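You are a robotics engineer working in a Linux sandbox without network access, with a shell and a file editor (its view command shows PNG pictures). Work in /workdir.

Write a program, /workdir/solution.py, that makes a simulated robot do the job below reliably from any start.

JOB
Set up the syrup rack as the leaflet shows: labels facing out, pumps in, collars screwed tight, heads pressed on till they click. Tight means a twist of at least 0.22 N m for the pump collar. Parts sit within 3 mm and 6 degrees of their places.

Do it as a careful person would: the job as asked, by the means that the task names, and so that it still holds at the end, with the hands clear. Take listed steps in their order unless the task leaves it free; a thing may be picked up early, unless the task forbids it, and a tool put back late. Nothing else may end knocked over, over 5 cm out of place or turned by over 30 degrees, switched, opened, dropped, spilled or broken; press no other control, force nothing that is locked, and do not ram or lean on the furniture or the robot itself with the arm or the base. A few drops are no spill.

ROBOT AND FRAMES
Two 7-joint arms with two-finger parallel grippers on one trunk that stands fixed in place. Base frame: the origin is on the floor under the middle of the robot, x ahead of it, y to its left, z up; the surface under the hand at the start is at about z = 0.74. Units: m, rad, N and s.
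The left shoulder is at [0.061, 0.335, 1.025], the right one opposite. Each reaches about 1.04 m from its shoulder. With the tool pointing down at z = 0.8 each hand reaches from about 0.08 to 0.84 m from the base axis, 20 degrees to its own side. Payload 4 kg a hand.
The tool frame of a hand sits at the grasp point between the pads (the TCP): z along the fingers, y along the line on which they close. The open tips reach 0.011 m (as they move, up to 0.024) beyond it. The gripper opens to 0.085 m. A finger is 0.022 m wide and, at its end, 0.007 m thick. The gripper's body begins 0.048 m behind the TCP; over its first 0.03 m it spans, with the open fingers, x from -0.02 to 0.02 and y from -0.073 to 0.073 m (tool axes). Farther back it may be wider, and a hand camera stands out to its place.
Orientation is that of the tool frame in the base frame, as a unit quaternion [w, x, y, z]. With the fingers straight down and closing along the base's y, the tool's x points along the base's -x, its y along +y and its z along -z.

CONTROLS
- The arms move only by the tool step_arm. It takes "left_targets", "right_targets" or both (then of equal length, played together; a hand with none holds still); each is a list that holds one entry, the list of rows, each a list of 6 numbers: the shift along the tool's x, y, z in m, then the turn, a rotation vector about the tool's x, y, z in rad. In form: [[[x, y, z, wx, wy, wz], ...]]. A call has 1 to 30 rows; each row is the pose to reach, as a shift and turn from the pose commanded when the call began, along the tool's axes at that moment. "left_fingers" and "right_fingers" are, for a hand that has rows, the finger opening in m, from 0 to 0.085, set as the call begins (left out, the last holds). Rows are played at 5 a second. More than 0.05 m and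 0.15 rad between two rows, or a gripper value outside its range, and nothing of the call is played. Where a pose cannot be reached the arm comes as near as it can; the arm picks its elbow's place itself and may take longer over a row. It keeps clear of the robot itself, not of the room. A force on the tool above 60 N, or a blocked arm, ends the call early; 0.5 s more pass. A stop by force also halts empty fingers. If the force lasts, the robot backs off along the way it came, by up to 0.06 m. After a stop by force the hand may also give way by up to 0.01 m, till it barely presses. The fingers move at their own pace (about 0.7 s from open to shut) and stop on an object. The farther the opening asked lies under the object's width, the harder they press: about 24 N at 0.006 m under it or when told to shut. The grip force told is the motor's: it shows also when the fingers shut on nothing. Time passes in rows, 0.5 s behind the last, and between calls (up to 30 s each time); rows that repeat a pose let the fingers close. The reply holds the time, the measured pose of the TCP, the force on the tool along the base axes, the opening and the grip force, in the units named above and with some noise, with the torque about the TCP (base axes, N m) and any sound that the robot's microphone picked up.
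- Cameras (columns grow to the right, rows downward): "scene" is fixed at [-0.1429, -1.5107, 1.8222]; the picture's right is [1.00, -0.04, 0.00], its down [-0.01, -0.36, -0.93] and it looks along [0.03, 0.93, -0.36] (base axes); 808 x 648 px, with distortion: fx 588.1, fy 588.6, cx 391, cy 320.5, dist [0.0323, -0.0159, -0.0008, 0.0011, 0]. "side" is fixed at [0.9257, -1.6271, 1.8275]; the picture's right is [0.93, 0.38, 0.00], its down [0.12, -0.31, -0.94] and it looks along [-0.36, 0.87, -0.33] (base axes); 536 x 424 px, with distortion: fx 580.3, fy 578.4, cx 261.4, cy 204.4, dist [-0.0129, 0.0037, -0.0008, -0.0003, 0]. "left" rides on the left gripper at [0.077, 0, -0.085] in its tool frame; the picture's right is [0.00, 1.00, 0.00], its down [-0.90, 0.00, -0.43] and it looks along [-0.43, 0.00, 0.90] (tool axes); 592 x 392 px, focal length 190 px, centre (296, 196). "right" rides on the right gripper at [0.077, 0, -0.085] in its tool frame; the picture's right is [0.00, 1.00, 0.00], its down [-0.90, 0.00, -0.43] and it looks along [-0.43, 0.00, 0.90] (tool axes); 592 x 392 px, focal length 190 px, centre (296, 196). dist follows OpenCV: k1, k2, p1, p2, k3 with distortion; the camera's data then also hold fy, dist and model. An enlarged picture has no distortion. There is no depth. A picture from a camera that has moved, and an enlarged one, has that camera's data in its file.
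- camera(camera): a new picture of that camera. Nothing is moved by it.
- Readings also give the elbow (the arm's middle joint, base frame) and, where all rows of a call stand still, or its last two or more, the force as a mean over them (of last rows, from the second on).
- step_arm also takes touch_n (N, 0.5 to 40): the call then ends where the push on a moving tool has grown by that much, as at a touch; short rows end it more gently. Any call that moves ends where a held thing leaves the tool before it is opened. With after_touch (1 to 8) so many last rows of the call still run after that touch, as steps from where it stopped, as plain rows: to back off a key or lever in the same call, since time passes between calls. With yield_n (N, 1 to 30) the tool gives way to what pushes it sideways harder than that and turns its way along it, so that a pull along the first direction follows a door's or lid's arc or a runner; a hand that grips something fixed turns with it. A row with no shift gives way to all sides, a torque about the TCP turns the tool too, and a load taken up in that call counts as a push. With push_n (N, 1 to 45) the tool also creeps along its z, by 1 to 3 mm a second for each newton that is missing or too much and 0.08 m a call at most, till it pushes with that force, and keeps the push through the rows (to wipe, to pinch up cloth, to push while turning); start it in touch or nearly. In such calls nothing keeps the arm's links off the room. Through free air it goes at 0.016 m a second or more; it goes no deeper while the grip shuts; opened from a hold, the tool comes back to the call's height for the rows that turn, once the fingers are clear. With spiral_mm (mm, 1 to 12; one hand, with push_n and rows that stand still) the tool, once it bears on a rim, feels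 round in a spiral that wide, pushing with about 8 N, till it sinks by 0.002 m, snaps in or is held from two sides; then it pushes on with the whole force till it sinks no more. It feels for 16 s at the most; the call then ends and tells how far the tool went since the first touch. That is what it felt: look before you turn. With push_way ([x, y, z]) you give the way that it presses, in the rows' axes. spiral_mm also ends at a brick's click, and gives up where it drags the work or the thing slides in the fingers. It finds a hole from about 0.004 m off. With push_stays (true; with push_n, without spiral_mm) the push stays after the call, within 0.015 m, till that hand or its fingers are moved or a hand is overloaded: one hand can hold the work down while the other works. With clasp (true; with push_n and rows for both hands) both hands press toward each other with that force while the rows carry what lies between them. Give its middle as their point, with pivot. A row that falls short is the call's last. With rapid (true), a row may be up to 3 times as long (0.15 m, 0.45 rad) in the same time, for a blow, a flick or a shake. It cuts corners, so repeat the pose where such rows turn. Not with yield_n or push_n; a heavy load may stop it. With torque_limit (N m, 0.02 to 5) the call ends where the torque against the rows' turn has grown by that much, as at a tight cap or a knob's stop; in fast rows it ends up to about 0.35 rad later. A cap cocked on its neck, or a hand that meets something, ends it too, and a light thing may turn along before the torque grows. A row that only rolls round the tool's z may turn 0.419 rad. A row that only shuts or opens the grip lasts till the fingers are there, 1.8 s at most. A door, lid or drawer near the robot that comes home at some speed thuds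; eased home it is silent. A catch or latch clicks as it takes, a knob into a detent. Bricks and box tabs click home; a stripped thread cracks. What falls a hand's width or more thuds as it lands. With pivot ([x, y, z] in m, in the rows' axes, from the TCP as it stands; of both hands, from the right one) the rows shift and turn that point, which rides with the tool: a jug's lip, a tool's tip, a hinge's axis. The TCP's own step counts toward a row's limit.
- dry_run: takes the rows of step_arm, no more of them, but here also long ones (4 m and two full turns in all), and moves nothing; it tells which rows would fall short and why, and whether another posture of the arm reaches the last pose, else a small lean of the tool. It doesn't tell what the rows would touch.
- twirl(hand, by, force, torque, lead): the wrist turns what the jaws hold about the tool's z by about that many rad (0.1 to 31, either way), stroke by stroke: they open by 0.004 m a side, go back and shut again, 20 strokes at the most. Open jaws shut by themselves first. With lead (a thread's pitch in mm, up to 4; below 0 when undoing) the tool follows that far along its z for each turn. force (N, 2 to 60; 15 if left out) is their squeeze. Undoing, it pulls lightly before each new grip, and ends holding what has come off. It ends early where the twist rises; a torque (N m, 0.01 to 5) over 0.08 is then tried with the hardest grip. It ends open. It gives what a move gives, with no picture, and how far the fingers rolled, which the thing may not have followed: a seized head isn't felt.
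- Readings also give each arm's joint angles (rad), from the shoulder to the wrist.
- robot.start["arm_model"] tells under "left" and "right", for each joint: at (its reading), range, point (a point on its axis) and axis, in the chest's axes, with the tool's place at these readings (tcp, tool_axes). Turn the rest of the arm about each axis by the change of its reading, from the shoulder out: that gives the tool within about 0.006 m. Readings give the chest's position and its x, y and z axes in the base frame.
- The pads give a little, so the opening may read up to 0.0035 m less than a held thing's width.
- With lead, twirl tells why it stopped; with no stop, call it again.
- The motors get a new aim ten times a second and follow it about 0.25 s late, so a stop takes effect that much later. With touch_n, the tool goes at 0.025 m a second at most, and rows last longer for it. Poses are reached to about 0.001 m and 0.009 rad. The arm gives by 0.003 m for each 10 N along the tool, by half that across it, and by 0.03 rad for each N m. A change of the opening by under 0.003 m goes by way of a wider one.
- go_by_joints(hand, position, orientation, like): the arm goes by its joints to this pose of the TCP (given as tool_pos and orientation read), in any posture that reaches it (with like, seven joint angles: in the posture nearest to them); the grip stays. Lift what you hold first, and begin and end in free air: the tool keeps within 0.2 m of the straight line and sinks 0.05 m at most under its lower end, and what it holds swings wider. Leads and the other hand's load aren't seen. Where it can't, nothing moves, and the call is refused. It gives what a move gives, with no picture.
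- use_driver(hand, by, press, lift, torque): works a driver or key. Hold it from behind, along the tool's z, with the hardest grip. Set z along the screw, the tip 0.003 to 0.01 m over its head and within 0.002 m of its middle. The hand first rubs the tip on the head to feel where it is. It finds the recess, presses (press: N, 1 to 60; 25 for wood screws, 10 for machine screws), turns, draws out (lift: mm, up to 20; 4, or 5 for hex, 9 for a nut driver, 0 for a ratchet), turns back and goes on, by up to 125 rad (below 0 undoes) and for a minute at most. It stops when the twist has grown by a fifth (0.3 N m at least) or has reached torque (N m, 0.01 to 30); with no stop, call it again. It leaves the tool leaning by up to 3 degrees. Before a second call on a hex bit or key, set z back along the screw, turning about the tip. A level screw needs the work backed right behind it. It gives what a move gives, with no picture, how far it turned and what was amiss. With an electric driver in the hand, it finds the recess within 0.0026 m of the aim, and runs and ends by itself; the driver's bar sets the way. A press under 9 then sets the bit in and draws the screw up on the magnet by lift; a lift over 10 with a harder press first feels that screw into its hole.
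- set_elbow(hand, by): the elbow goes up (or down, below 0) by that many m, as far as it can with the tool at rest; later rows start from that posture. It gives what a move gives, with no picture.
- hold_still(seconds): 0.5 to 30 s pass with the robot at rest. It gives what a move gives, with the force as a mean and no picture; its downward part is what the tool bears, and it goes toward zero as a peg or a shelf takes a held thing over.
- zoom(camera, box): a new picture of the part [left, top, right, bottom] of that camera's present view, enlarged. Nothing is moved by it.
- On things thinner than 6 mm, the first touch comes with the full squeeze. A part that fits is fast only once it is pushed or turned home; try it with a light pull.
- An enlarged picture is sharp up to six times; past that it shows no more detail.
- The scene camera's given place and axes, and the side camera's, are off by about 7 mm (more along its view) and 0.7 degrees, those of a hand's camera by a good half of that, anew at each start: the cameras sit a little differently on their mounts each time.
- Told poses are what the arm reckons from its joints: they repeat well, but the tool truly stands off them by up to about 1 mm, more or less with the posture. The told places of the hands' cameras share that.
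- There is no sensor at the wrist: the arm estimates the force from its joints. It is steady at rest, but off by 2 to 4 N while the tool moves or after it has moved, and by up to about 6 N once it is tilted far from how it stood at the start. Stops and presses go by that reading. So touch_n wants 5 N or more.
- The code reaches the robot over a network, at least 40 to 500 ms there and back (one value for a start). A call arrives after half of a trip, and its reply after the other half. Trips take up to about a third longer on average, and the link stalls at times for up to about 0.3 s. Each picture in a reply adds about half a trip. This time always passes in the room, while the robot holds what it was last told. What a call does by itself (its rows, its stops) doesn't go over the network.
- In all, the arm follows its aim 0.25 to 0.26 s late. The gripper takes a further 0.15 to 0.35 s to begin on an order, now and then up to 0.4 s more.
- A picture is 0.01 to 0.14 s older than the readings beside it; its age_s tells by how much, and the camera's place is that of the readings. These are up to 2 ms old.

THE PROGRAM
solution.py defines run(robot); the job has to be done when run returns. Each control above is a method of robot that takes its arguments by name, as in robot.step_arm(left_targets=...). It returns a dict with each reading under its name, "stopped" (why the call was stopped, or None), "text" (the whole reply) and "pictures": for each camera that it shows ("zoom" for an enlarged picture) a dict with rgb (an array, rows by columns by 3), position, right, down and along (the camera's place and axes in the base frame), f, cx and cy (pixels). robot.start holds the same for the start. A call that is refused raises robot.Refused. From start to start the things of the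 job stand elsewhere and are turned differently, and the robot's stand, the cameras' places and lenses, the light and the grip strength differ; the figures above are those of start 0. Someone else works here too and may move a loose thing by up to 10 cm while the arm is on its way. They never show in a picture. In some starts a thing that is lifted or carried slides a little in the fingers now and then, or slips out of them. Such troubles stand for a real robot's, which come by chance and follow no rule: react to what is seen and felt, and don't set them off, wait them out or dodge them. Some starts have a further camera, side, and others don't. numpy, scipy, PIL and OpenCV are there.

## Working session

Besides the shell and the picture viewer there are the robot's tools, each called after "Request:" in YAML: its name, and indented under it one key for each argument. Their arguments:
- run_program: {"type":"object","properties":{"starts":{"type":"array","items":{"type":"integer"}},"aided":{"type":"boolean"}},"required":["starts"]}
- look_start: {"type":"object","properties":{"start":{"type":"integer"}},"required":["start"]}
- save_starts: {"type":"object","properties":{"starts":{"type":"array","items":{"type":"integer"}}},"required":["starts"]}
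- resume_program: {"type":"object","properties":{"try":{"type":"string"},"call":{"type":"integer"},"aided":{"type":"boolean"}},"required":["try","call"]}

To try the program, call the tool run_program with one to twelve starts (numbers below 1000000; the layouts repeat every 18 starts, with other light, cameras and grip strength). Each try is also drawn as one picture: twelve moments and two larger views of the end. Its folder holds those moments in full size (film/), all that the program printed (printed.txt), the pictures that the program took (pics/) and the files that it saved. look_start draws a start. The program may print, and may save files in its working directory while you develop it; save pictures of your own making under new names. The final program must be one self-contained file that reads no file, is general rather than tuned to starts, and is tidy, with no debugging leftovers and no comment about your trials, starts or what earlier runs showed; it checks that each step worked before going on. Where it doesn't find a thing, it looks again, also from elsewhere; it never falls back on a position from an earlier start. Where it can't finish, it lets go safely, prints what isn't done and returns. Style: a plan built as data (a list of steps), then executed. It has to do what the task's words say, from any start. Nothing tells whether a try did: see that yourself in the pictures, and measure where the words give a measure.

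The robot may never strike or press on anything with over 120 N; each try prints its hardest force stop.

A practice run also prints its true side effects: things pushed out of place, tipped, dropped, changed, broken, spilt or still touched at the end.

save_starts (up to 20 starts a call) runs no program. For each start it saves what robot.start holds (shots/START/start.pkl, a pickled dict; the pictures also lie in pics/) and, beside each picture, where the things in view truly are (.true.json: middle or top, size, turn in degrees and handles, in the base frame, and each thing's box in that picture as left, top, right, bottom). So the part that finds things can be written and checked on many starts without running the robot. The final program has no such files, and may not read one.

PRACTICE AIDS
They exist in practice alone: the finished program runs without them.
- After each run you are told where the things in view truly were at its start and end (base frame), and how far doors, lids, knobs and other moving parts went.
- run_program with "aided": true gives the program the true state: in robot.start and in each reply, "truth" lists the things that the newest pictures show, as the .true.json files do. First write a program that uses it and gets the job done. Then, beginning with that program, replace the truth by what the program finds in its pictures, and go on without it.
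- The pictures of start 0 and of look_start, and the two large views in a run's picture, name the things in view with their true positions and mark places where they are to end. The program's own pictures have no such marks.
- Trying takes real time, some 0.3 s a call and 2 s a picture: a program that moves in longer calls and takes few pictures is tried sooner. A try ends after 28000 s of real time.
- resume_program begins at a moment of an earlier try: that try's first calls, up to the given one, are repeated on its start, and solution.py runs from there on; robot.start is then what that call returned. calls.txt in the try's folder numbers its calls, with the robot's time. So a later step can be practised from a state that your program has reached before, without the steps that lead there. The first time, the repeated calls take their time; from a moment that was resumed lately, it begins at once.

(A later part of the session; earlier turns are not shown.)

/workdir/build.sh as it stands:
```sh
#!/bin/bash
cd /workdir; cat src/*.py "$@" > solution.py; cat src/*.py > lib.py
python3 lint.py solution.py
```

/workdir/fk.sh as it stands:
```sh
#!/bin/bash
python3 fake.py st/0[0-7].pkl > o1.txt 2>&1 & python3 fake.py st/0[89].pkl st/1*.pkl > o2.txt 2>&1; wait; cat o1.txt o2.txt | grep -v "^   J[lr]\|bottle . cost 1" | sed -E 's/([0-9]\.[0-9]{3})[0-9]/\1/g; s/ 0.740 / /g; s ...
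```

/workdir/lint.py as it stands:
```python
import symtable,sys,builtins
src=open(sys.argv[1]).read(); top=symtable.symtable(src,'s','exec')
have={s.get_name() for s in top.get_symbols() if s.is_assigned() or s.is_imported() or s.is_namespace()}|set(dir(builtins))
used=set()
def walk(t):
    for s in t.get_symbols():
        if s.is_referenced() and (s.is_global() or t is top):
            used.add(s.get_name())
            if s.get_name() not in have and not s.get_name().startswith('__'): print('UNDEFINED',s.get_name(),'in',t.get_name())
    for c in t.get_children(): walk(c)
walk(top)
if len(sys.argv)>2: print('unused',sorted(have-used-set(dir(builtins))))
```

```bash
cd /workdir && cat src/50_plan.py src/55_legs.py
```

```text
# ---------------------------------------------------------------------------- planning

REACH, TOO_NEAR, HOVER, ABOVE_SEAT = 0.718, 0.29, 0.055, 0.014


def clearance(tools, balls, things, enough=0.03):
    """For each tool pose, the least room (up to enough) between the balls and the things or the table."""
    tools = np.asarray(tools)
    centres = apply(tools.reshape(-1, 4, 4), balls[:, :3])
    radii = np.broadcast_to(balls[:, 3], centres.shape[:2])
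    room = np.minimum(centres[..., 2] - TABLE_Z - radii, enough)
    room[(room > 0.0008) & (radii < 0.0071)] = enough       # the fingertips may come close to the table
    flat, radii, least = centres.reshape(-1, 3), radii.ravel(), room.reshape(-1)
    low = np.flatnonzero(flat[:, 2] - radii < TABLE_Z + 0.24)
    for thing in things:
        corners = apply(thing.frame, thing.shape.corners)
        near = low if corners[:, 2].max() < TABLE_Z + 0.21 else np.arange(len(flat))
        for axis in range(3):
            value, swell = flat[near, axis], radii[near] + enough
            near = near[(value > corners[:, axis].min() - swell) & (value < corners[:, axis].max() + swell)]
        if len(near):
            local = apply(inverse(thing.frame), flat[near])
            gaps = np.min([solid.distance(local) for solid in thing.shape.solids], 0) - radii[near]
            least[near] = np.minimum(least[near], gaps)
    return room.min(1).reshape(tools.shape[:-2])


def part_balls(shape, frame=np.eye(4)):
    """A part as balls that fill its solids."""
    balls = []
    for solid in shape.solids:
        radius = max(solid.half.min(), 0.005)
        spans = [np.linspace(-1, 1, int(np.ceil(1.5 * (half - radius) / radius)) + 1) * (half - radius)
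                 if half > 1.1 * radius else [0.0] for half in solid.half]
        grid = np.stack(np.meshgrid(*spans), -1).reshape(-1, 3)
        if solid.turned:
            grid[:, :2] *= np.minimum(1, max(solid.half[0] - radius, 0) / (length(grid[:, :2]) + 1e-9))[:, None]
        balls.append(np.c_[apply(frame, grid + solid.middle), np.full(len(grid), radius * (1 if solid.turned else 1.3))])
    return np.concatenate(balls)


def strain(arm, tools):
    """How awkward tool poses are for the arm with its elbow up; infinite where it cannot reach."""
    wrist = arm.wrist(tools)
    span = length(wrist)
    bend = np.arccos(np.clip((span ** 2 + FOREARM ** 2 - UPPER_ARM ** 2) / (2 * span * FOREARM), -1, 1))
    slope = (np.arcsin(wrist[..., 2] / span) - bend)[..., None]
    out = unit(wrist * [1, 1, 0])
    forearm, under = out * np.cos(slope) + UP * np.sin(slope), out * np.sin(slope) - UP * np.cos(slope)
    fingers, camera = tools[..., :3, 2], tools[..., :3, 0]
    ahead, down = (fingers * forearm).sum(-1), (fingers * under).sum(-1)
    heading = unit((camera * (1 - fingers[..., 2:]) + fingers * camera[..., 2:]) * [1, 1, 0])
    twist = np.arccos(np.clip((heading * out).sum(-1), -1, 1))
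    cost = (np.clip(span - 0.69, 0, None) / 0.03) ** 2 + 3 * np.clip(0.2 - down, 0, None) + 0.3 * twist ** 2
    possible = (span < REACH) & (span > TOO_NEAR) & (ahead > np.cos(1.88)) & (twist < 2.85)
    return np.where(possible & (wrist[..., 0] > 0.15) & (fingers[..., 2] < -0.3), cost, np.inf)


def posture_cost(joints):
    return 0.5 * joints[..., 2] ** 2 + 0.15 * joints[..., 4] ** 2 + np.clip(0.2 - joints[..., 5], 0, 0.5)


def within_reach(arm, tool):
    """The pose drawn in toward the shoulder as far as it must be."""
    wrist = arm.wrist(tool)
    level = np.sqrt(max(REACH ** 2 - wrist[2] ** 2, 0.01))
    return shifted(tool, -unit(wrist * [1, 1, 0]) * max(length(wrist[:2]) - level, 0))


def route(arm, start, goal, balls_at_start, balls, things):
    """Stops of the lowest way from start to goal that keeps clear of the things; None if there is none."""
    ends = np.array([clearance(start, np.r_[balls_at_start, balls], things), clearance(goal, balls, things)])
    low = min(start[2, 3], goal[2, 3])
    for height in np.r_[low, np.arange(low + 0.03, TABLE_Z + 0.42, 0.03)] if ends[1] > -0.002 else []:
        lifted = [within_reach(arm, shifted(end, UP * (height - end[2, 3]))) for end in (start, goal)
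                  if height > end[2, 3] + 0.005]
        way = arm.path([start, *lifted, goal], 0.4)
        away = np.stack([length(way[:, :3, 3] - end[:3, 3]) for end in (start, goal)], 1)
        needed = np.minimum((ends - 0.003 + 0.15 * np.clip(away - 0.06, 0, None)).min(1), 0.018)
        rising = np.any([length(way[:, :2, 3] - end[:2, 3]) < 0.002 for end in (start, goal)], 0)
        needed[rising] = np.minimum(needed[rising], min(0.005, ends.min() - 0.001))
        if (clearance(way, balls, things) >= needed).all() and (
                clearance(way[:12], balls_at_start, things) >= needed[:12]).all():
            return [*lifted, goal]
    return None


def rehearse(arm, ways, things, joints=None):
    """Cost of each way (a list of stops) as the arm would go it; infinite where it would stick or brush a thing."""
    paths = [arm.path(way) for way in ways]
    count = max(map(len, paths))
    padded = np.stack([np.concatenate([path, np.repeat(path[-1:], count - len(path), 0)]) for path in paths])
    track, kept = arm.follow(arm.joints if joints is None else joints, padded)
    places = arm.chain(track[:, ::2].reshape(-1, 7))[1]
    links = pose(np.stack([places[:, 3], (places[:, 3] + places[:, 4]) / 2, places[:, 4]], 1))
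    room = clearance(links, np.array([[0, 0, 0, 0.052]]), things).reshape(len(ways), -1).min(1)
    swing = abs(np.diff(track, axis=1, prepend=track[:, :1])).max(2)
    cost = 0.02 * np.array([len(path) for path in paths]) + np.clip(swing - 0.22, 0, None).sum(1)
    return np.where(kept & (room > 0.01), cost + posture_cost(track[:, -1]), np.inf)


def vantages(arm, point, things):
    """Free tool poses from which the arm's camera sees a point from aside, and what each costs."""
    bearing = np.arctan2(*(point - arm.shoulder)[1::-1])
    side, away, heading, lean = (grid.ravel() for grid in np.meshgrid(
        np.radians(np.arange(0, 360, 20)), [0.12, 0.17, 0.23], bearing + np.radians([-50, -25, 0, 25, 50]),
        np.radians([5, 25, 45, 60])))
    axes = leaning(heading, lean)
    eyes = np.c_[point[0] + away * np.cos(side), point[1] + away * np.sin(side), np.full(len(side), TABLE_Z + 0.31)]
    tools = pose(eyes - axes @ CAMERA[:3, 3], axes)
    x, y, z = apply(inverse(tools @ CAMERA), point).T
    cost = strain(arm, tools) + 3 * length(tools[:, :3, 3] - arm.aim[:3, 3]) + length(axes[:, :, 0] - arm.aim[:3, 0])
    usable = (abs(x) < 1.1 * z) & (y > -0.7 * z) & (y < 0.05 * z) & np.isfinite(cost)
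    usable[usable] = clearance(tools[usable], gripper_balls(OPEN), things) > 0.018
    return tools[usable], cost[usable]


# ---------------------------------------------------------------------------- choosing grasps

HEADINGS = np.radians(np.arange(-180, 180, 10))
FALLEN_LEANS = {LYING: (50, 42, 58, 66, 34, 78, 90, 110), UPSIDE_DOWN: (135, 125, 145)}


def opening(kind):
    return kind.width + 0.011


def grasp(kind, heading, lean, sway=0.0, overreach=np.inf):
    """Tool poses in a part's frame that hold it between the ends of the pads, clear of what it rests on."""
    corner = PAD * (abs(np.sin(lean)) + abs(np.cos(lean)))
    lowest = kind.grip_floor + corner * np.cos(sway) + (opening(kind) / 2 + 0.007) * abs(np.sin(sway))
    highest = kind.shape.corners[:, 2].max() - 0.002 - corner
    height = np.where(np.cos(lean) < -0.5, highest, np.maximum(kind.grip_height, lowest))
    back = np.clip(corner - overreach, 0, None) * np.sign(lean)
    middle = np.stack(np.broadcast_arrays(-back * np.cos(heading), -back * np.sin(heading), height), -1)
    return pose(middle, leaning(heading, lean, sway)) @ pose(UP * (PAD - finger_tip(kind.width)))


@cache
def grasps(kind, posture=STANDING, cramped=False):
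    """The ways to hold a kind of part, a row of headings for each style, and what each costs."""
    if posture != STANDING:
        styles = [(sign * lean, 0, reach) for reach in sorted({kind.overreach, min(kind.overreach, 0.0055)})[::-1]
                  for sign in (1, -1) for lean in FALLEN_LEANS[posture]]
    elif cramped:
        styles = [(lean, sway, kind.overreach + PAD) for lean in (30, *range(-24, 62, 4))
                  for sway in np.unique(kind.sway * np.array([-1, -0.6, 0, 0.6, 1]))]
    else:
        styles = [(lean, 0, kind.overreach + PAD) for lean in kind.leans]
    lean, sway, reach = np.array(styles).T[..., None]
    holds = grasp(kind, HEADINGS, np.radians(lean), np.radians(sway), reach)
    cost = ((abs(lean) - lean[0]) / 14) ** 2 + (sway / 14) ** 2 + 3.0 * (reach < kind.overreach) + 0 * HEADINGS
    if kind.shape is TAG or kind is BOTTLE_BY_BODY:
        cost[:, abs(np.sin(HEADINGS)) > 0.01] = np.inf
    if kind.shape is HEAD:
        spout = Thing(Shape(HEAD.solids[2:]), upright(0, 0, 2 * TABLE_Z))
        room = clearance(spout.frame @ holds, gripper_balls(kind.width), [spout], 0.008)
        cost += np.where(room > 0.0015, 1.5 * (1 - room / 0.008) ** 2, np.inf)
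    return holds, cost * (0.3 if cramped else 1)


def access(arm, tools, gap, things, rise):
    """Cost of the hand standing at the tool poses and rising from there; infinite where it cannot."""
    cost = np.maximum(strain(arm, tools), strain(arm, shifted(tools, UP * max(rise, HOVER))))
    usable = np.isfinite(cost)
    if usable.any():
        balls = gripper_balls(gap)
        room = np.min([clearance(shifted(tools[usable], UP * up), balls, things, 0.014) for up in (0, HOVER)], 0)
        cost[usable] += np.where(room > 0.001, 6 * (1 - room / 0.014) ** 2, np.inf)
    return cost


def holding_costs(arm, kind, frames, holds, cost, things):
    """Adds to the holds' cost that of getting at a part at the frames."""
    tools = frames @ holds
    cost = np.broadcast_to(cost, tools.shape[:-2]).copy()
    usable = np.isfinite(cost)
    cost[usable] += access(arm, tools[usable], opening(kind), things, kind.lift)
    return cost


def sweep(costs):
    """First and last index of the widest easy run of headings, for the strokes that turn a collar."""
    easy = costs < costs.min() + 1.8
    runs = [(first, last) for first in np.flatnonzero(easy) for last in range(first, min(first + 14, len(costs)))
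            if easy[first:last + 1].all()]
    return max(runs, key=lambda run: run[1] - run[0] - 0.3 * costs[run[0]:run[1] + 1].max(), default=(0, 0))


def seating_costs(arm, kind, seat, holds, things):
    """Cost of putting a part on its seat with each hold; the camera has to look down on the seat."""
    cost = access(arm, seat @ holds, opening(kind), things, kind.depth + ABOVE_SEAT)
    cost[lean_of(holds) < -0.01] = np.inf
    if kind.shape is COLLAR:
        for row in cost:
            first, last = sweep(row)
            row[:first] = row[last + 1:] = np.inf
            row += 40 / (last - first) if last > first + 2 else np.inf
    return cost


@dataclass
class Leg:
    """One move of a part by one hand: to its seat, or to where it can be taken anew."""
    cost: float
    arm: Arm
    part: Thing
    hold: np.ndarray
    target: np.ndarray
    act: str
    last_hold: np.ndarray = None


def best_leg(legs, things, tried):
    """The cheapest of the legs once the joints and earlier approaches are taken into account; None if none can be gone."""
    for arm in {leg.arm for leg in legs}:
        own, ways = [leg for leg in legs if leg.arm is arm], []
        for leg in own:
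            take, put = leg.part.frame @ leg.hold, leg.target @ (leg.hold if leg.last_hold is None else leg.last_hold)
            height = max(take[2, 3], put[2, 3]) + max(leg.part.kind.lift, 0.06)
            over_take, over_put = (within_reach(arm, shifted(end, UP * (height - end[2, 3]))) for end in (take, put))
            ways.append([arm.aim, over_take, take, over_take, over_put, put])
            leg.cost += sum(length((take - tool)[:3, 3]) < 0.015 and abs(take - tool).max() < 0.3 for tool in tried) ** 2
        for leg, cost in zip(own, rehearse(arm, ways, things)):
            leg.cost += cost
    return min((leg for leg in legs if np.isfinite(leg.cost)), key=lambda leg: leg.cost, default=None)


def cheapest(costs, count=16):
    """Indices of a spread of the lowest finite costs."""
    order = np.argsort(costs, axis=None)[:np.isfinite(costs).sum()]
    picks = order[np.unique(np.geomspace(1, min(len(order), 150), count).round().astype(int)) - 1] if len(order) else order
    return list(zip(*np.unravel_index(picks, costs.shape)))


def direct_legs(arms, part, seat, things):
    """Ways to bring a part to its seat in one carry."""
    kind, turns = part.kind, HEADINGS[None] - HEADINGS[:, None]
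    holds, base = grasps(kind, part.posture)
    turning = np.where(kind.round | (turns == 0) | (kind.shape is TAG) & (abs(np.sin(turns)) < 0.01), 0.3 * abs(turns), np.inf)
    for arm in arms:
        costs = (holding_costs(arm, kind, part.frame, holds, base, things)[:, :, None]
                 + seating_costs(arm, kind, seat, holds, things)[:, None] + turning)
        for style, take, put in cheapest(costs):
            yield Leg(costs[style, take, put], arm, part, holds[style, take], seat @ upright(0, 0, 0, turns[take, put]), "seat")


def staging_legs(arms, part, seat, spots, things, cramped=False):
    """Ways to stand a part on one of the spots, turned so that it can go on to its seat."""
    kind, frames = part.kind, pose(spots)[:, None, None]

    def at_every_turn(arm, holds):
        costs = holding_costs(arm, kind, frames, holds, 0.0, things)
        return np.stack([np.roll(costs, -k, -1) for k in range(len(HEADINGS))], 1)

    holds, base = grasps(kind)
    onward = np.min([(at_every_turn(arm, holds) + base + seating_costs(arm, kind, seat, holds, things)).min((2, 3))
                     for arm in arms], 0).clip(0, np.inf if part.posture == STANDING else 40)
    holds, base = grasps(kind, part.posture, cramped)
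    for arm in arms:
        taking = holding_costs(arm, kind, part.frame, holds, np.where(holds[..., 2, 2] < -0.3, base, np.inf), things)
        styles = np.argsort(taking.min(1))[:9]
        costs = at_every_turn(arm, holds[styles]) + taking[styles] + onward[:, :, None, None]
        for style, take in cheapest(costs.min((0, 1), initial=np.inf)):
            spot, k = cheapest(costs[:, :, style, take])[0]
            target = upright(*spots[spot], k * 2 * np.pi / len(HEADINGS))
            yield Leg(5 + 4 * cramped + costs[spot, k, style, take], arm, part, holds[styles[style], take], target, "stage")


def turning_legs(arms, part, seat, spots, things):
    """Ways to lay a fallen part on one of the spots, turned so that it can be righted from there."""
    kind, shape = part.kind, part.shape
    righting, ease = grasps(kind, LYING)
    ease = np.where(righting[..., 2, 2] < -0.3, ease, np.inf)
    if shape is STEM:
        ease = ease + np.min([seating_costs(arm, kind, seat, righting, things) for arm in arms], (0, 2))[:, None]
    places = pose(spots[:6, None], turn(HEADINGS[::3, None] * UP)).reshape(-1, 4, 4)
    carried, act = (replace(part, kind=BOTTLE_BY_BODY), "haul") if shape is BOTTLE else (part, "stage")
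    holds, base = grasps(carried.kind, part.posture)
    for arm in arms:
        taking = holding_costs(arm, carried.kind, part.frame, holds, 0.2 * base, things)
        for index in cheapest(taking, 5):
            hold = holds[index]
            down = -part.frame[2, :3] if part.posture == LYING else unit(hold[:3, 2] * [1, 1, 0])
            targets = places @ resting(shape, [np.sign(down[0]), 0, 0] if shape is BOTTLE else down)
            targets = targets[clearance(shifted(targets, UP * 0.012), part_balls(shape), things) > 0.002]
            level = np.isfinite(ease) & (abs(righting[..., :3, 1] @ down) < 0.4) & (righting[..., :3, 2] @ down > 0)
            onward = np.min([holding_costs(other, kind, targets[:, None], righting[level], ease[level], things)
                             for other in arms], (0, 2), initial=30)
            costs = holding_costs(arm, carried.kind, targets, hold, taking[index] + onward, things)
            for place in cheapest(costs, 4):
                yield Leg(10 + costs[place], arm, carried, hold, targets[place], act)


def raising_legs(arms, bottle, things):
    """Ways to raise a lying bottle by its neck, about the edge of its foot; the neck may swivel in the fingers."""
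    kind, along = bottle.kind, unit(bottle.frame[:3, 2] * [1, 1, 0])
    foot = bottle.position - (along + UP * np.sin(tilt_of(bottle.frame))) * BOTTLE_HALF
    targets = pose(foot + along * np.arange(0, 0.13, 0.03)[:, None], turn(UP * np.arctan2(along[1], along[0])))
    targets = targets[clearance(shifted(targets, UP * 0.02), part_balls(BOTTLE), things) > 0.002][:1]
    holds, base = grasps(kind, LYING)
    base = np.where(abs(holds[..., :3, 1] @ bottle.frame[2, :3]) < 0.09, 0.2 * base, np.inf)
    leans = np.radians(np.arange(-50, 61, 10))
    for arm, target in product(arms, targets):
        taking = holding_costs(arm, kind, bottle.frame, holds, base, things)
        for index in cheapest(taking, 8):
            lean = lean_of(holds[index])
            lasts = grasp(kind, 0.0 if lean > 0 else np.pi, leans)
            costs = holding_costs(arm, kind, target, lasts, taking[index] + 2 * (leans - lean) ** 2, things)
            for last in cheapest(costs, 3):
                yield Leg(costs[last], arm, bottle, holds[index], target, "raise_up", lasts[last])


def dragging_legs(arms, part, things):
    """Ways to draw a part out of a tight spot with the shut fingertips on top of it."""
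    kind, balls = part.kind, gripper_balls(0.0)
    shifts = np.concatenate([ring(distance, 0, 16) for distance in (0.025, 0.045, 0.07)])
    ways = shifts[:, None] * np.linspace(0, 1, 5)[:, None]
    room = clearance(shifted(part.frame, ways), np.c_[part.shape.filling[:80], np.full(80, 0.001)], things, 0.003)
    ways = ways[(room >= room[:, :1] - 1e-4).all(1)]
    ends = shifted(part.frame, ways[:, -1])
    onward = np.min([holding_costs(arm, kind, ends[:, None, None], *grasps(kind, part.posture), things)
                     for arm in arms], (0, 2, 3), initial=20)
    onward += 8 - 100 * clearance(pose(part.grip + ways[:, -1]), np.array([[0, 0, 0.08, 0.001]]), things, 0.08)
    angles = np.meshgrid(HEADINGS, np.arange(0.1, 1.1, 0.12), [-0.6, -0.35, -0.18, 0.18, 0.35, 0.6])
    tools = pose(np.zeros(3), leaning(*(grid.ravel() for grid in angles)))
    tips = apply(tools, balls[:, :3]) - UP * balls[:, 3:]
    tools = shifted(tools, part.crest - tips[np.arange(len(tips)), tips[..., 2].argmin(1)])
    for arm in arms:
        near = tools[np.argsort(access(arm, tools, 0.0, things, 0))[:30]]
        costs = access(arm, shifted(near[:, None, None], ways[:, ::2]), 0.0, things, 0).max(2) + onward
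        for tool, way in cheapest(costs):
            yield Leg(15 + costs[tool, way], arm, part, inverse(part.frame) @ near[tool], ends[way], "drag")


def next_leg(arms, part, seat, scene, direct):
    """The best next move of a part, from ever more roundabout ways; None if there is none."""
    things, fallen = scene.obstacles(part), part.posture != STANDING
    spots = cache(lambda: scene.bare_spots(part))
    ways = [(direct and (not fallen or part.shape in (STEM, TAG)), lambda: direct_legs(arms, part, seat, things)),
            (fallen and part.shape is BOTTLE, lambda: raising_legs(arms, part, things)),
            (part.shape not in ((STEM, BOTTLE) if fallen else (STEM,)),
             lambda: staging_legs(arms, part, seat, spots(), things)),
            (not fallen and part.shape is not STEM, lambda: staging_legs(arms, part, seat, spots(), things, True)),
            (fallen, lambda: turning_legs(arms, part, seat, spots(), things)),
            (fallen or part.shape in (COLLAR, HEAD), lambda: dragging_legs(arms, part, things))]
    best = None
    for legs in (legs for suits, legs in ways if suits):
        best = min(filter(None, [best, best_leg(list(legs()), things, scene.tried)]), key=lambda leg: leg.cost, default=None)
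        if best and best.cost < (9 if best.act == "seat" else 30):
            break
    return best
```

```bash
cd /workdir && ./build.sh; time ./fk.sh
```

```text
== st/00.pkl t=870 calls=410 cpu=6
   car.bottle l cost 6.4 lean 30 take 54 put -30 sway -0 STAGE(0.712 0.583 y-176)(0.780 0.510 y100) 
== st/01.pkl t=918 calls=422 cpu=13
   head r cost 13.9 lean 8 take 36 put 82 sway 17 STAGE(0.836 -0.300 y-116)(0.460 -0.010 y-70) 
== st/02.pkl t=895 calls=411 cpu=6
   che.bottle l cost 6.4 lean 24 take 24 put -70 sway 0 STAGE(0.829 0.314 y-176)(0.400 0.030 y90) 
== st/03.pkl t=922 calls=425 cpu=10
   head r cost 20.9 lean 33 take 10 put 10 sway 34 DRAG(0.810 -0.206 y-12)(0.852 -0.223 y-12) 
   ROOM-8.0 
   ROOM-9.0 x2
   che.bottle l cost 6.7 lean 24 take -44 put 50 sway -0 STAGE(0.717 0.459 y-144)(0.800 0.410 y-50) 
== st/04.pkl t=928 calls=421 cpu=9
   head r cost 8.0 lean 24 take -15 put 80 sway -0 STAGE(0.572 -0.313 y-175)(0.500 -0.170 y-80) 
== st/05.pkl t=853 calls=396 cpu=5
== st/06.pkl t=947 calls=431 cpu=15
   min.bottle l cost 6.8 lean 30 take 30 put -70 sway -0 STAGE(0.818 0.519 y-160)(0.440 0.130 y100) 
   head l cost 6.8 lean 24 take -14 put -80 sway -0 STAGE(0.566 -0.031 y146)(0.500 -0.030 y80) 
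   head r cost 8.5 lean 24 take -8 put 100 sway 0 STAGE(0.865 -0.137 y142)(0.440 -0.010 y-110) 
== st/07.pkl t=889 calls=415 cpu=7
   min.bottle l cost 6.8 lean 30 take -60 put 20 sway -0 STAGE(0.656 0.250 y-130)(0.620 0.230 y-50) 
== st/08.pkl t=895 calls=404 cpu=6
   NOTKEPT (0.708 -0.197 0.895 y-100 t153.0) [-3.  -0.9 -2.7  1.  -0.9  1.3  1.8] 
   NOTKEPT (0.708 -0.197 0.894 y-100 t153.0) [-3.  -0.9 -2.7  1.  -0.8  1.3  1.8] 
   NOTKEPT (0.706 -0.273 0.892 y110 t136.0) [ 0.5  1.   0.2  1.1  0.6  1.2 -1.9] 
   NOTKEPT (0.701 -0.277 0.892 y154 t136.0) [ 0.5  0.7  0.2  1.8  1.2  0.4 -1.9] 
   NOTKEPT (0.701 -0.283 0.892 y-165 t136.0) [-0.3  0.7 -0.5  1.9  2.7  0.1 -2.3] 
   NOTKEPT (0.701 -0.279 0.892 y163 t136.0) [ 0.8  0.8  0.8  1.8  1.7 -0.1 -2.4] 
   NOTKEPT (0.701 -0.278 0.947 y154 t136.0) [ 1.   0.9  1.3  1.7  2.1 -0.5 -3. ] 
   NOTKEPT (0.651 -0.278 1.080 y154 t136.0) [ 1.2  0.8  1.6  1.7  2.3 -0.8 -3.1] 
== st/09.pkl t=964 calls=437 cpu=19
   collar r cost 24.1 lean 6 take 13 put 13 sway 34 DRAG(0.782 -0.253 y-0)(0.765 -0.212 y-0) 
   ROOM-8.0 
   ROOM-9.0 x2
   collar r cost 12.4 lean 27 take -70 put -20 sway 0 STAGE(0.765 -0.212 y-0)(0.620 -0.170 y50) 
   head r cost 19.7 lean 52 take 41 put 31 sway 17 STAGE(0.663 -0.055 y80)(0.620 0.210 y70) 
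   ROOM-0.4 
== st/10.pkl t=877 calls=398 cpu=6
== st/11.pkl t=857 calls=398 cpu=5
== st/12.pkl t=927 calls=421 cpu=9
   min.bottle l cost 6.9 lean 24 take 40 put -80 sway -0 STAGE(0.715 0.464 y-150)(0.400 0.010 y90) 
   head r cost 7.1 lean 24 take -13 put 70 sway 0 STAGE(0.828 -0.251 y-173)(0.560 -0.110 y-90) 
== st/13.pkl t=892 calls=409 cpu=6
   NOTKEPT (0.589 0.237 1.080 y-69 t144.0) [ 0.6  1.   0.9  0.5 -0.1  2.1 -1.9] 
== st/14.pkl t=888 calls=407 cpu=9
== st/15.pkl t=894 calls=408 cpu=8
   head r cost 7.6 lean 18 take 43 put 90 sway -0 STAGE(0.788 -0.213 y-147)(0.400 0.070 y-100) 
== st/16.pkl t=873 calls=404 cpu=5
== st/17.pkl t=890 calls=410 cpu=6
   che.bottle l cost 6.6 lean 24 take 43 put -60 sway 0 STAGE(0.805 0.382 y-167)(0.400 0.070 y90) 
real	1m24.855s
user	2m38.310s
sys	0m1.991s
```

```bash
cd /workdir && cat src/60_scene.py; grep -n "def gripper_balls" -B3 -A28 src/*.py; cat fake.py; cat ed.py
```

```text
# ---------------------------------------------------------------------------- the table

FIXTURES = {"rack": (RACK, 0.6), "stand": (STAND, 0.33), "holder": (HOLDER, 0.4)}
ON_TABLE = np.array([0.003, 0.003, 0, 0, 0, 0.04])
FREE_STANDING, PART_COUNT = ("bottle", "collar", "head"), 4
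WORKTOP = np.array([[-0.45, -0.6], [0.27, 0.52]])       # corners of the space around the rack that is searched


class Scene:
    """What is known about the things on the table."""

    def __init__(self):
        self.fixtures, self.zones, self.parts = {}, [], []
        self.seated = {}            # part for each kind and pocket
        self.overviews, self.ground = [], []
        self.last_seen = None       # place of the part that went missing last
        self.upset = set()          # kinds whose missing parts may lie any way up
        self.sought = dict.fromkeys(KINDS.values(), PART_COUNT)
        self.tried = []             # tool poses with which parts were approached

    def screens(self, *without):
        return [thing for thing in [*self.fixtures.values(), *self.parts] if thing not in without]

    def obstacles(self, *without):
        return self.screens(*without) + self.zones

    def loose(self, kind, flavour=None):
        return [part for part in self.parts if part.kind is kind and part not in self.seated.values()
                and (flavour is None or part.flavour == flavour)]

    def count(self, kind):
        return sum(part.kind is kind for part in self.parts)

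    def lacks(self, kind):
        return self.count(kind) < self.sought[kind]

    def missing(self):
        """Kind and flavour of each sort of part that is not all accounted for."""
        known = {(part.kind, part.flavour) for part in self.parts if part.flavour}
        return [(kind, flavour) for kind in filter(self.lacks, KINDS.values())
                for flavour in (HUES if kind.colour == "flavour" else [None]) if (kind, flavour) not in known]

    def complete(self):
        return not self.missing()

    def forget(self, part):
        self.last_seen, self.overviews = part.position, []
        self.upset.add(part.kind)
        self.sought[part.kind] = PART_COUNT
        self.parts = [other for other in self.parts if other is not part]
        self.seated = {key: other for key, other in self.seated.items() if other is not part}

    def take_in(self, arm):
        """Adds what the arm's camera shows of the things not yet known."""
        view = arm.look()
        for part in self.astray(arm, view):
            self.forget(part)
        for name in FIXTURES:
            if name not in self.fixtures and (name == "rack" or "rack" in self.fixtures):
                self.find_fixture(arm, view, name)
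        for kind in map(KINDS.get, FREE_STANDING if "rack" in self.fixtures else ()):
            if kind.shape is BOTTLE or "stand" in self.fixtures and kind not in self.upset:
                self.find_standing(arm, view, kind)
        for bottle in self.loose(KINDS["bottle"]):
            if bottle.posture == STANDING and not label_known(bottle) and in_sight(view, bottle.middle[None])[0]:
                self.read_label(arm, bottle)
        self.overviews = [view, *self.overviews[:5]]

    def traces(self):
        """Kind, flavour and place of each patch in the newest overview that may be a missing part."""
        view, things = self.overviews[0], [thing for thing in self.obstacles() if thing.shape is not BACKDROP]
        for kind, flavour in self.missing():
            if kind in self.upset:
                points = [place_of(view, mask, things) for mask in patches(view, kind, flavour, things)]
                yield from [(kind, flavour, point) for point in points if self.on_worktop(point)][:3]

    def on_worktop(self, point):
        place = apply(inverse(self.fixtures["rack"].frame), point)[:2]
        return (place == place.clip(*WORKTOP)).all()

    def share_in_sight(self, points, eye):
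        return 1 - np.any([behind(thing.shape, thing.frame, eye, points, 0.004) for thing in self.screens()], 0).mean()

    def astray(self, arm, view):
        """The free-standing parts that the view should show where they were last seen, and does not."""
        def shown(part, view):
            return fit(part.shape, part.frame, [view], ON_TABLE, screens=self.screens(part), reach=0.008)[1] > 0.45

        return [part for name in FREE_STANDING for part in self.loose(KINDS[name])
                if length(part.middle - view.eye) < 0.5
                and in_sight(view, apply(part.frame, part.shape.filling[:40]), self.screens(part)).mean() > 0.9
                and not shown(part, view) and not shown(part, arm.look(part.middle, part.shape.radius + 0.015))]

    def find_fixture(self, arm, view, name):
        shape, least = FIXTURES[name]
        for guess in likely_places(view, shape, least, self.screens(), np.radians(np.arange(-12, 13, 3)))[:3]:
            close = arm.look(apply(guess, shape.loops[0].mean(0)), 0.8 * shape.radius)
            frame, match = fit(shape, guess, [close], ON_TABLE * 0.7, screens=self.screens(), reach=0.006)
            whole = in_sight(close, apply(frame, trace(shape.loops, 0.01)[0]), self.screens()).mean() > 0.8
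            if whole and match > 0.5 + 0.3 * least and self.furnish(name, frame, close):
                self.fixtures[name] = Thing(shape, frame)
                self.ground += list(apply(frame, shape.corners))
                return

    def furnish(self, name, frame, view):
        """Adds what stands in or by a fixture; tells whether the view bears the fixture out."""
        if name == "rack":
            leaflet = measure_leaflet(self.overviews, Thing(RACK, frame))
            self.fixtures["leaflet"] = Thing(LEAFLET, leaflet)
            self.zones.append(Thing(BACKDROP, shifted(frame, (leaflet - frame)[:3, 3] * [0, 1, 0])))
        elif name == "stand":
            self.parts += [Thing(STEM, frame @ pose(hole), KINDS["stem"]) for hole in STAND_HOLES]
            self.zones.append(Thing(NEIGHBOURS, frame))
        else:
            tags = [Thing(TAG, place, KINDS["tag"], flavour_of(*colours_of(view, TAG_EDGE, place, self.screens())[:2]))
                    for place in (frame @ upright(0, y, TAG_FOOT) for y in HOLDER_YS)]
            if {tag.flavour for tag in tags} != set(HUES):
                return False
            self.parts += tags
        return True

    def find_standing(self, arm, view, kind):
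        for guess in likely_places(view, kind.shape, 0.45, self.screens()) if self.lacks(kind) else []:
            free = clearance(guess, np.array([[0, 0, 0.012, 0.001]]), self.obstacles()) > 0.005
            if not (self.lacks(kind) and free and recognise(view, kind, guess, self.screens())):
                continue
            close = arm.look(apply(guess, kind.shape.middle), kind.shape.radius + 0.015)
            frame, match = measure_standing(close, kind, guess[:3, 3], self.screens())
            part = recognise(close, kind, frame, self.screens())
            if part and match > 0.62:
                self.add(part)

    def add(self, part):
        if part.flavour:
            for stale in self.loose(part.kind, part.flavour):
                self.forget(stale)
        if part.shape is BOTTLE:
            part.label_votes = np.zeros(4)
        self.parts.append(part)
        self.ground.append(part.position)

    def read_label(self, arm, bottle):
        """Looks at a bottle's sides and turns its frame so that the likeliest label side is its front."""
        view, screens = arm.look(bottle.middle, 0.085), self.screens(bottle)
        frame, match = fit(BOTTLE, bottle.frame, [view], ON_TABLE, screens=screens, reach=0.008)
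        if match < 0.5:
            return False
        sides = [frame @ upright(0, 0, 0, k * np.pi / 2) for k in range(4)]
        bottle.label_votes += [{True: 1, None: 0, False: -1}[shows_label(view, side, screens)] for side in sides]
        front = bottle.label_votes.argmax()
        bottle.frame, bottle.label_votes = sides[front], np.roll(bottle.label_votes, -front)
        return True

    def label_in_front(self, arm, bottle):
        return shows_label(arm.look(bottle.middle, 0.085), bottle.frame, self.screens(bottle))

    def sides_in_doubt(self, bottle, eye):
        """How many of the sides that may bear the label an eye would see well, up to as many as are needed."""
        doubtful = np.flatnonzero(bottle.label_votes == bottle.label_votes.max())
        count = 0.0
        for side in (bottle.frame @ upright(0, 0, 0, k * np.pi / 2) for k in doubtful):
            slant, corners = label_slant(side, eye), apply(side, LABEL[::29, ::16].reshape(-1, 3))
            if slant > 0.26 and not any(behind(thing.shape, thing.frame, eye, corners, 0.004).any()
                                        for thing in self.screens(bottle)):
                count += min(slant / 0.4, 1)
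        return min(count, max(len(doubtful) - 1, 1))

    def bare_spots(self, part):
        """Places between the known things where the pictures show bare table, the roomiest first."""
        spots = TABLE_GRID[::10, ::10].reshape(-1, 3).astype(float)
        spots = spots[Delaunay(np.array(self.ground)[:, :2]).find_simplex(spots[:, :2]) >= 0]
        room = clearance(pose(spots), np.array([[0, 0, 0.004, 0.001]]), self.obstacles(part), 0.09)
        radius = length(part.shape.corners[:, :2]).max() + 0.008
        chosen = []
        for spot in spots[np.argsort(-room)[:(room > radius).sum()]]:
            if all(length(spot - other) > 0.05 for other in chosen) and (
                    length(spot - part.position) < 0.02 or any(looks_bare(view, spot, radius) for view in self.overviews)):
                chosen.append(spot)
        return np.reshape(chosen[:24], (-1, 3))


def label_known(bottle):
    votes = bottle.label_votes
    return votes[0] >= 0 and votes[0] > votes[1:].max()

src/30_shapes.py-85-    return np.sqrt(0.0572 ** 2 - (gap / 2 - 0.005) ** 2) - 0.0325
src/30_shapes.py-86-
src/30_shapes.py-87-
src/30_shapes.py:88:def gripper_balls(gap):
src/30_shapes.py-89-    """The hand as balls (x, y, z, radius) in its tool frame."""
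src/30_shapes.py-90-    half, tip, shut = gap / 2, finger_tip(gap), 1 - gap / OPEN
src/30_shapes.py-91-    knuckle = (0.062 - 0.006 * shut ** 2, -0.090 + 0.024 * shut)
src/30_shapes.py-92-    rods = [((-0.0072, 0, 0.0072), (half + 0.0038, tip - 0.0038), (half + 0.0038, tip - 0.034), 0.0038, 6),
src/30_shapes.py-93-            ((0,), (half + 0.0075, tip - 0.017), (half + 0.0075, tip - 0.038), 0.007, 4),
src/30_shapes.py-94-            ((0,), (half + 0.016, tip - 0.049), (half + 0.016, tip - 0.049), 0.009, 1),
src/30_shapes.py-95-            ((-0.011, 0.011), (half + 0.008, tip - 0.046), (0.0132, -0.0805), 0.008, 6),
src/30_shapes.py-96-            ((-0.006, 0.006), (half + 0.0245, tip - 0.052), knuckle, 0.0075, 5)]
src/30_shapes.py-97-    finger = np.array([[x, y, z, radius] for xs, a, b, radius, count in rods for x in xs
src/30_shapes.py-98-                       for y, z in np.linspace(a, b, count)])
src/30_shapes.py-99-    palm = [[0, y, -0.068, 0.02] for y in (-0.015, 0.015)] + [[0, 0, -0.105, 0.04]]
src/30_shapes.py-100-    wrist = [[0, 0, z, 0.048] for z in np.linspace(-0.14, -WRIST_TO_TCP, 5)]
src/30_shapes.py-101-    camera = [[0.082, 0, -0.096, 0.024], [0.06, 0, -0.12, 0.016]] + [[0.06, y, -0.153, 0.026] for y in (-0.027, 0.027)]
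src/30_shapes.py-102-    socket = [[-0.045, y, -0.0885, 0.0095] for y in (-0.009, 0, 0.009)] + [[-0.039, 0, -0.105, 0.018]]
src/30_shapes.py-103-    return np.concatenate([finger, finger * [1, -1, 1, 1], palm, wrist, camera, socket])
src/30_shapes.py-104-
src/30_shapes.py-105-
src/30_shapes.py-106-def balls_in_view(gap):
src/30_shapes.py-107-    balls = gripper_balls(gap)
src/30_shapes.py-108-    palm = [[0.014, y, -0.0775, 0.016] for y in (-0.017, 0.0, 0.017)]
src/30_shapes.py-109-    return np.r_[balls[(abs(balls[:, 0]) < 0.03) & (balls[:, 2] > -0.11)], palm]
src/30_shapes.py-110-
src/30_shapes.py-111-
src/30_shapes.py-112-def behind_hand(view, points, swell=0.0015):
src/30_shapes.py-113-    balls = balls_in_view(view.gap)
src/30_shapes.py-114-    centres, sights = apply(view.tool, balls[:, :3]) - view.eye, points - view.eye
src/30_shapes.py-115-    along = unit(sights) @ centres.T
src/30_shapes.py-116-    nearest = np.clip(along, 0, length(sights)[:, None])
"""fake.py [-v] state.pkl ... : runs the plan on a kinematic robot with perfect perception"""
import sys,time,os
os.environ['OMP_NUM_THREADS']=os.environ['OPENBLAS_NUM_THREADS']='1'
exec(compile(open('lib.py').read(),'lib.py','exec')); exec(open('x/state.py').read())
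V='-v' in sys.argv
class Fake:
    class Refused(Exception): pass
    def __init__(s): s.start=pickle.load(open('shots/0/start.pkl','rb')); s.r=dict(s.start); s.t=0; s.n=0; s.turn={}; s.grip={}
    def put(s,a,q):
        T=a.chain(q[None])[0][0]; s.r[a.name+'_joint angles']=q; s.r[a.name+'_tool_pos']=T[:3,3]; s.r[a.name+'_orientation']=np.roll(Rotation.from_matrix(T[:3,:3]).as_quat(),1); return T
    def go_by_joints(s,hand,position,orientation,like):
        a=s.arms[hand]; g=pose(position,Rotation.from_quat(np.roll(orientation,-1)).as_matrix()); q=np.array(like,float)
        tr,ok=a.follow(q,a.path([a.chain(q[None])[0][0],g],.5)[None]); s.cmd[hand]=s.put(a,tr[0,-1]); s.t+=5; log('J'+hand[0]); return dict(s.r)
    def hold_still(s,seconds): s.t+=seconds; return dict(s.r)
    def step_arm(s,**k):
        s.n+=1; s.r['heard']='snap' if 'push_n' in k else ''; s.r['stopped']=None
        for h,a in s.arms.items():
            if h+'_targets' not in k: continue
            rows=np.array(k[h+'_targets'][0]); P=s.cmd[h]@pose(rows[:,:3],turn(rows[:,3:])); Q=np.r_[[s.cmd[h]],P]; D=inverse(Q[:-1])@Q[1:]; m=3 if k.get('rapid') else 1
            assert len(rows)<=30 and length(D[:,:3,3]).max()<.05*m and length(turn_of(D[:,:3,:3])).max()<.15*m,(length(D[:,:3,3]),length(turn_of(D[:,:3,:3])))
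            s.t+=max(len(rows)*.2,length(D[:,:3,3]).sum()/.025*('touch_n' in k))+.9
            if h+'_fingers' in k:
                g=k[h+'_fingers']; s.t+=.6*(len(rows)==1); near=[p for p in s.f.scene.parts if length(apply(p.frame,UP*p.kind.grip_height)-s.cmd[h][:3,3])<.025 and g<p.kind.width]
                s.grip[h]=near[0] if near else None; s.grip[h]=max(near,key=lambda p:p.kind.width) if near else None; s.r[h+'_finger_gap']=s.grip[h].kind.width if near else g
            p=s.grip.get(h); s.r[h+'_torque']=[0,0,0]
            if p and p.shape is COLLAR and p in s.f.scene.seated.values():
                s.turn[p]=s.turn.get(p,0)-turn_of(Q[1:,:3,:3]@np.swapaxes(Q[:-1,:3,:3],1,2))[:,2].sum()
                if s.turn[p]>12.9: s.r[h+'_torque']=[0,0,.4]; s.r[h+'_finger_gap']=.0374+.0005*np.sin(12*s.turn[p])
            tr,ok=a.follow(np.array(s.r[h+'_joint angles']),P[None])
            if not ok[0] and not k.get('rapid'): log('NOTKEPT',at(P[-1]),tr[0,-1].round(1))
            room=clearance(P,gripper_balls(s.r[h+'_finger_gap']),s.f.scene.obstacles(p)).min()
            if room<0: log('ROOM%.1f'%(room*1e3))
            s.put(a,tr[0,-1]); s.cmd[h]=P[-1]
        return dict(s.r)
out=[]
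def log(*a):
    out.append(' '.join(map(str,a)))
def hook(cls,name,fn):
    old=getattr(cls,name); setattr(cls,name,lambda *a,**k:fn(old,*a,**k))
def read_label(old,sc,arm,b):
    eye=apply(arm.tool,CAMERA[:3,3]); b.true=getattr(b,'true',yaw_of(b.frame))
    for k in range(4):
        side=b.frame@upright(0,0,0,k*np.pi/2)
        if label_slant(side,eye)>.22: b.label_votes[k]+=1 if k==0 else -1
    return True
def lower(old,f,goal,*a,**k): f.load.arm.go(goal,speed=.15,touch_n=8); return 0.
hook(Scene,"astray",lambda *a:[]); hook(Scene,"label_in_front",lambda *a:True); hook(Arm,"look",lambda *a:None)
def take(old,f,leg,*a):
    if V or leg.cost>8 or leg.act!='seat': log(leg_text(leg))
    return old(f,leg,*a)
hook(Scene,'take_in',lambda *a:None); hook(Scene,'read_label',read_label); hook(Handler,'remeasure',lambda *a,**k:True); hook(Handler,'measure_load',lambda *a,**k:True)
hook(Handler,'lower',lower); hook(Handler,'approach',take); hook(Setback,'__init__',lambda old,s,*a:(log('SETBACK',*a),old(s,*a))[1]); looks_bare=lambda *a:True
exec(open('x/fakemore.py').read()) if os.path.exists('x/fakemore.py') else 0
def setup(f,path):
    st=load_state(path); r=f.rig.robot; f.scene=st['scene']; r.f=f; r.arms={a.name:a for a in f.rig.arms}; r.cmd={}
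    for a,(m,aim,q) in zip(f.rig.arms,st['arms']): a.aim=r.cmd[a.name]=r.put(a,q)
    f.rig.reply=dict(r.r); return f
_print=print
if __name__=='__main__':
  print=lambda *a:log(*a) if 'Not done' in str(a) else 0
  for path in [a for a in sys.argv[1:] if a[0]!='-']:
    r=Fake(); del out[:]; t=time.process_time(); Handler.get_bearings=lambda f:setup(f,path); run(r)
    _print('==',path,'t=%d calls=%d cpu=%d'%(r.t,r.n,time.process_time()-t)); seen=[]
    for o in out:
        if o not in seen: _print('  ',o,'x%d'%out.count(o) if out.count(o)>1 else ''); seen.append(o)
def sub(f,a,b,n=1):
    f=f if '/' in f or f.endswith('.py') else __import__('glob').glob(f'/workdir/src/{f}*.py')[0]
    s=open(f).read(); assert s.count(a)>=1,(f,a); assert n!=1 or s.count(a)==1,('many',f,a); open(f,'w').write(s.replace(a,b))
```

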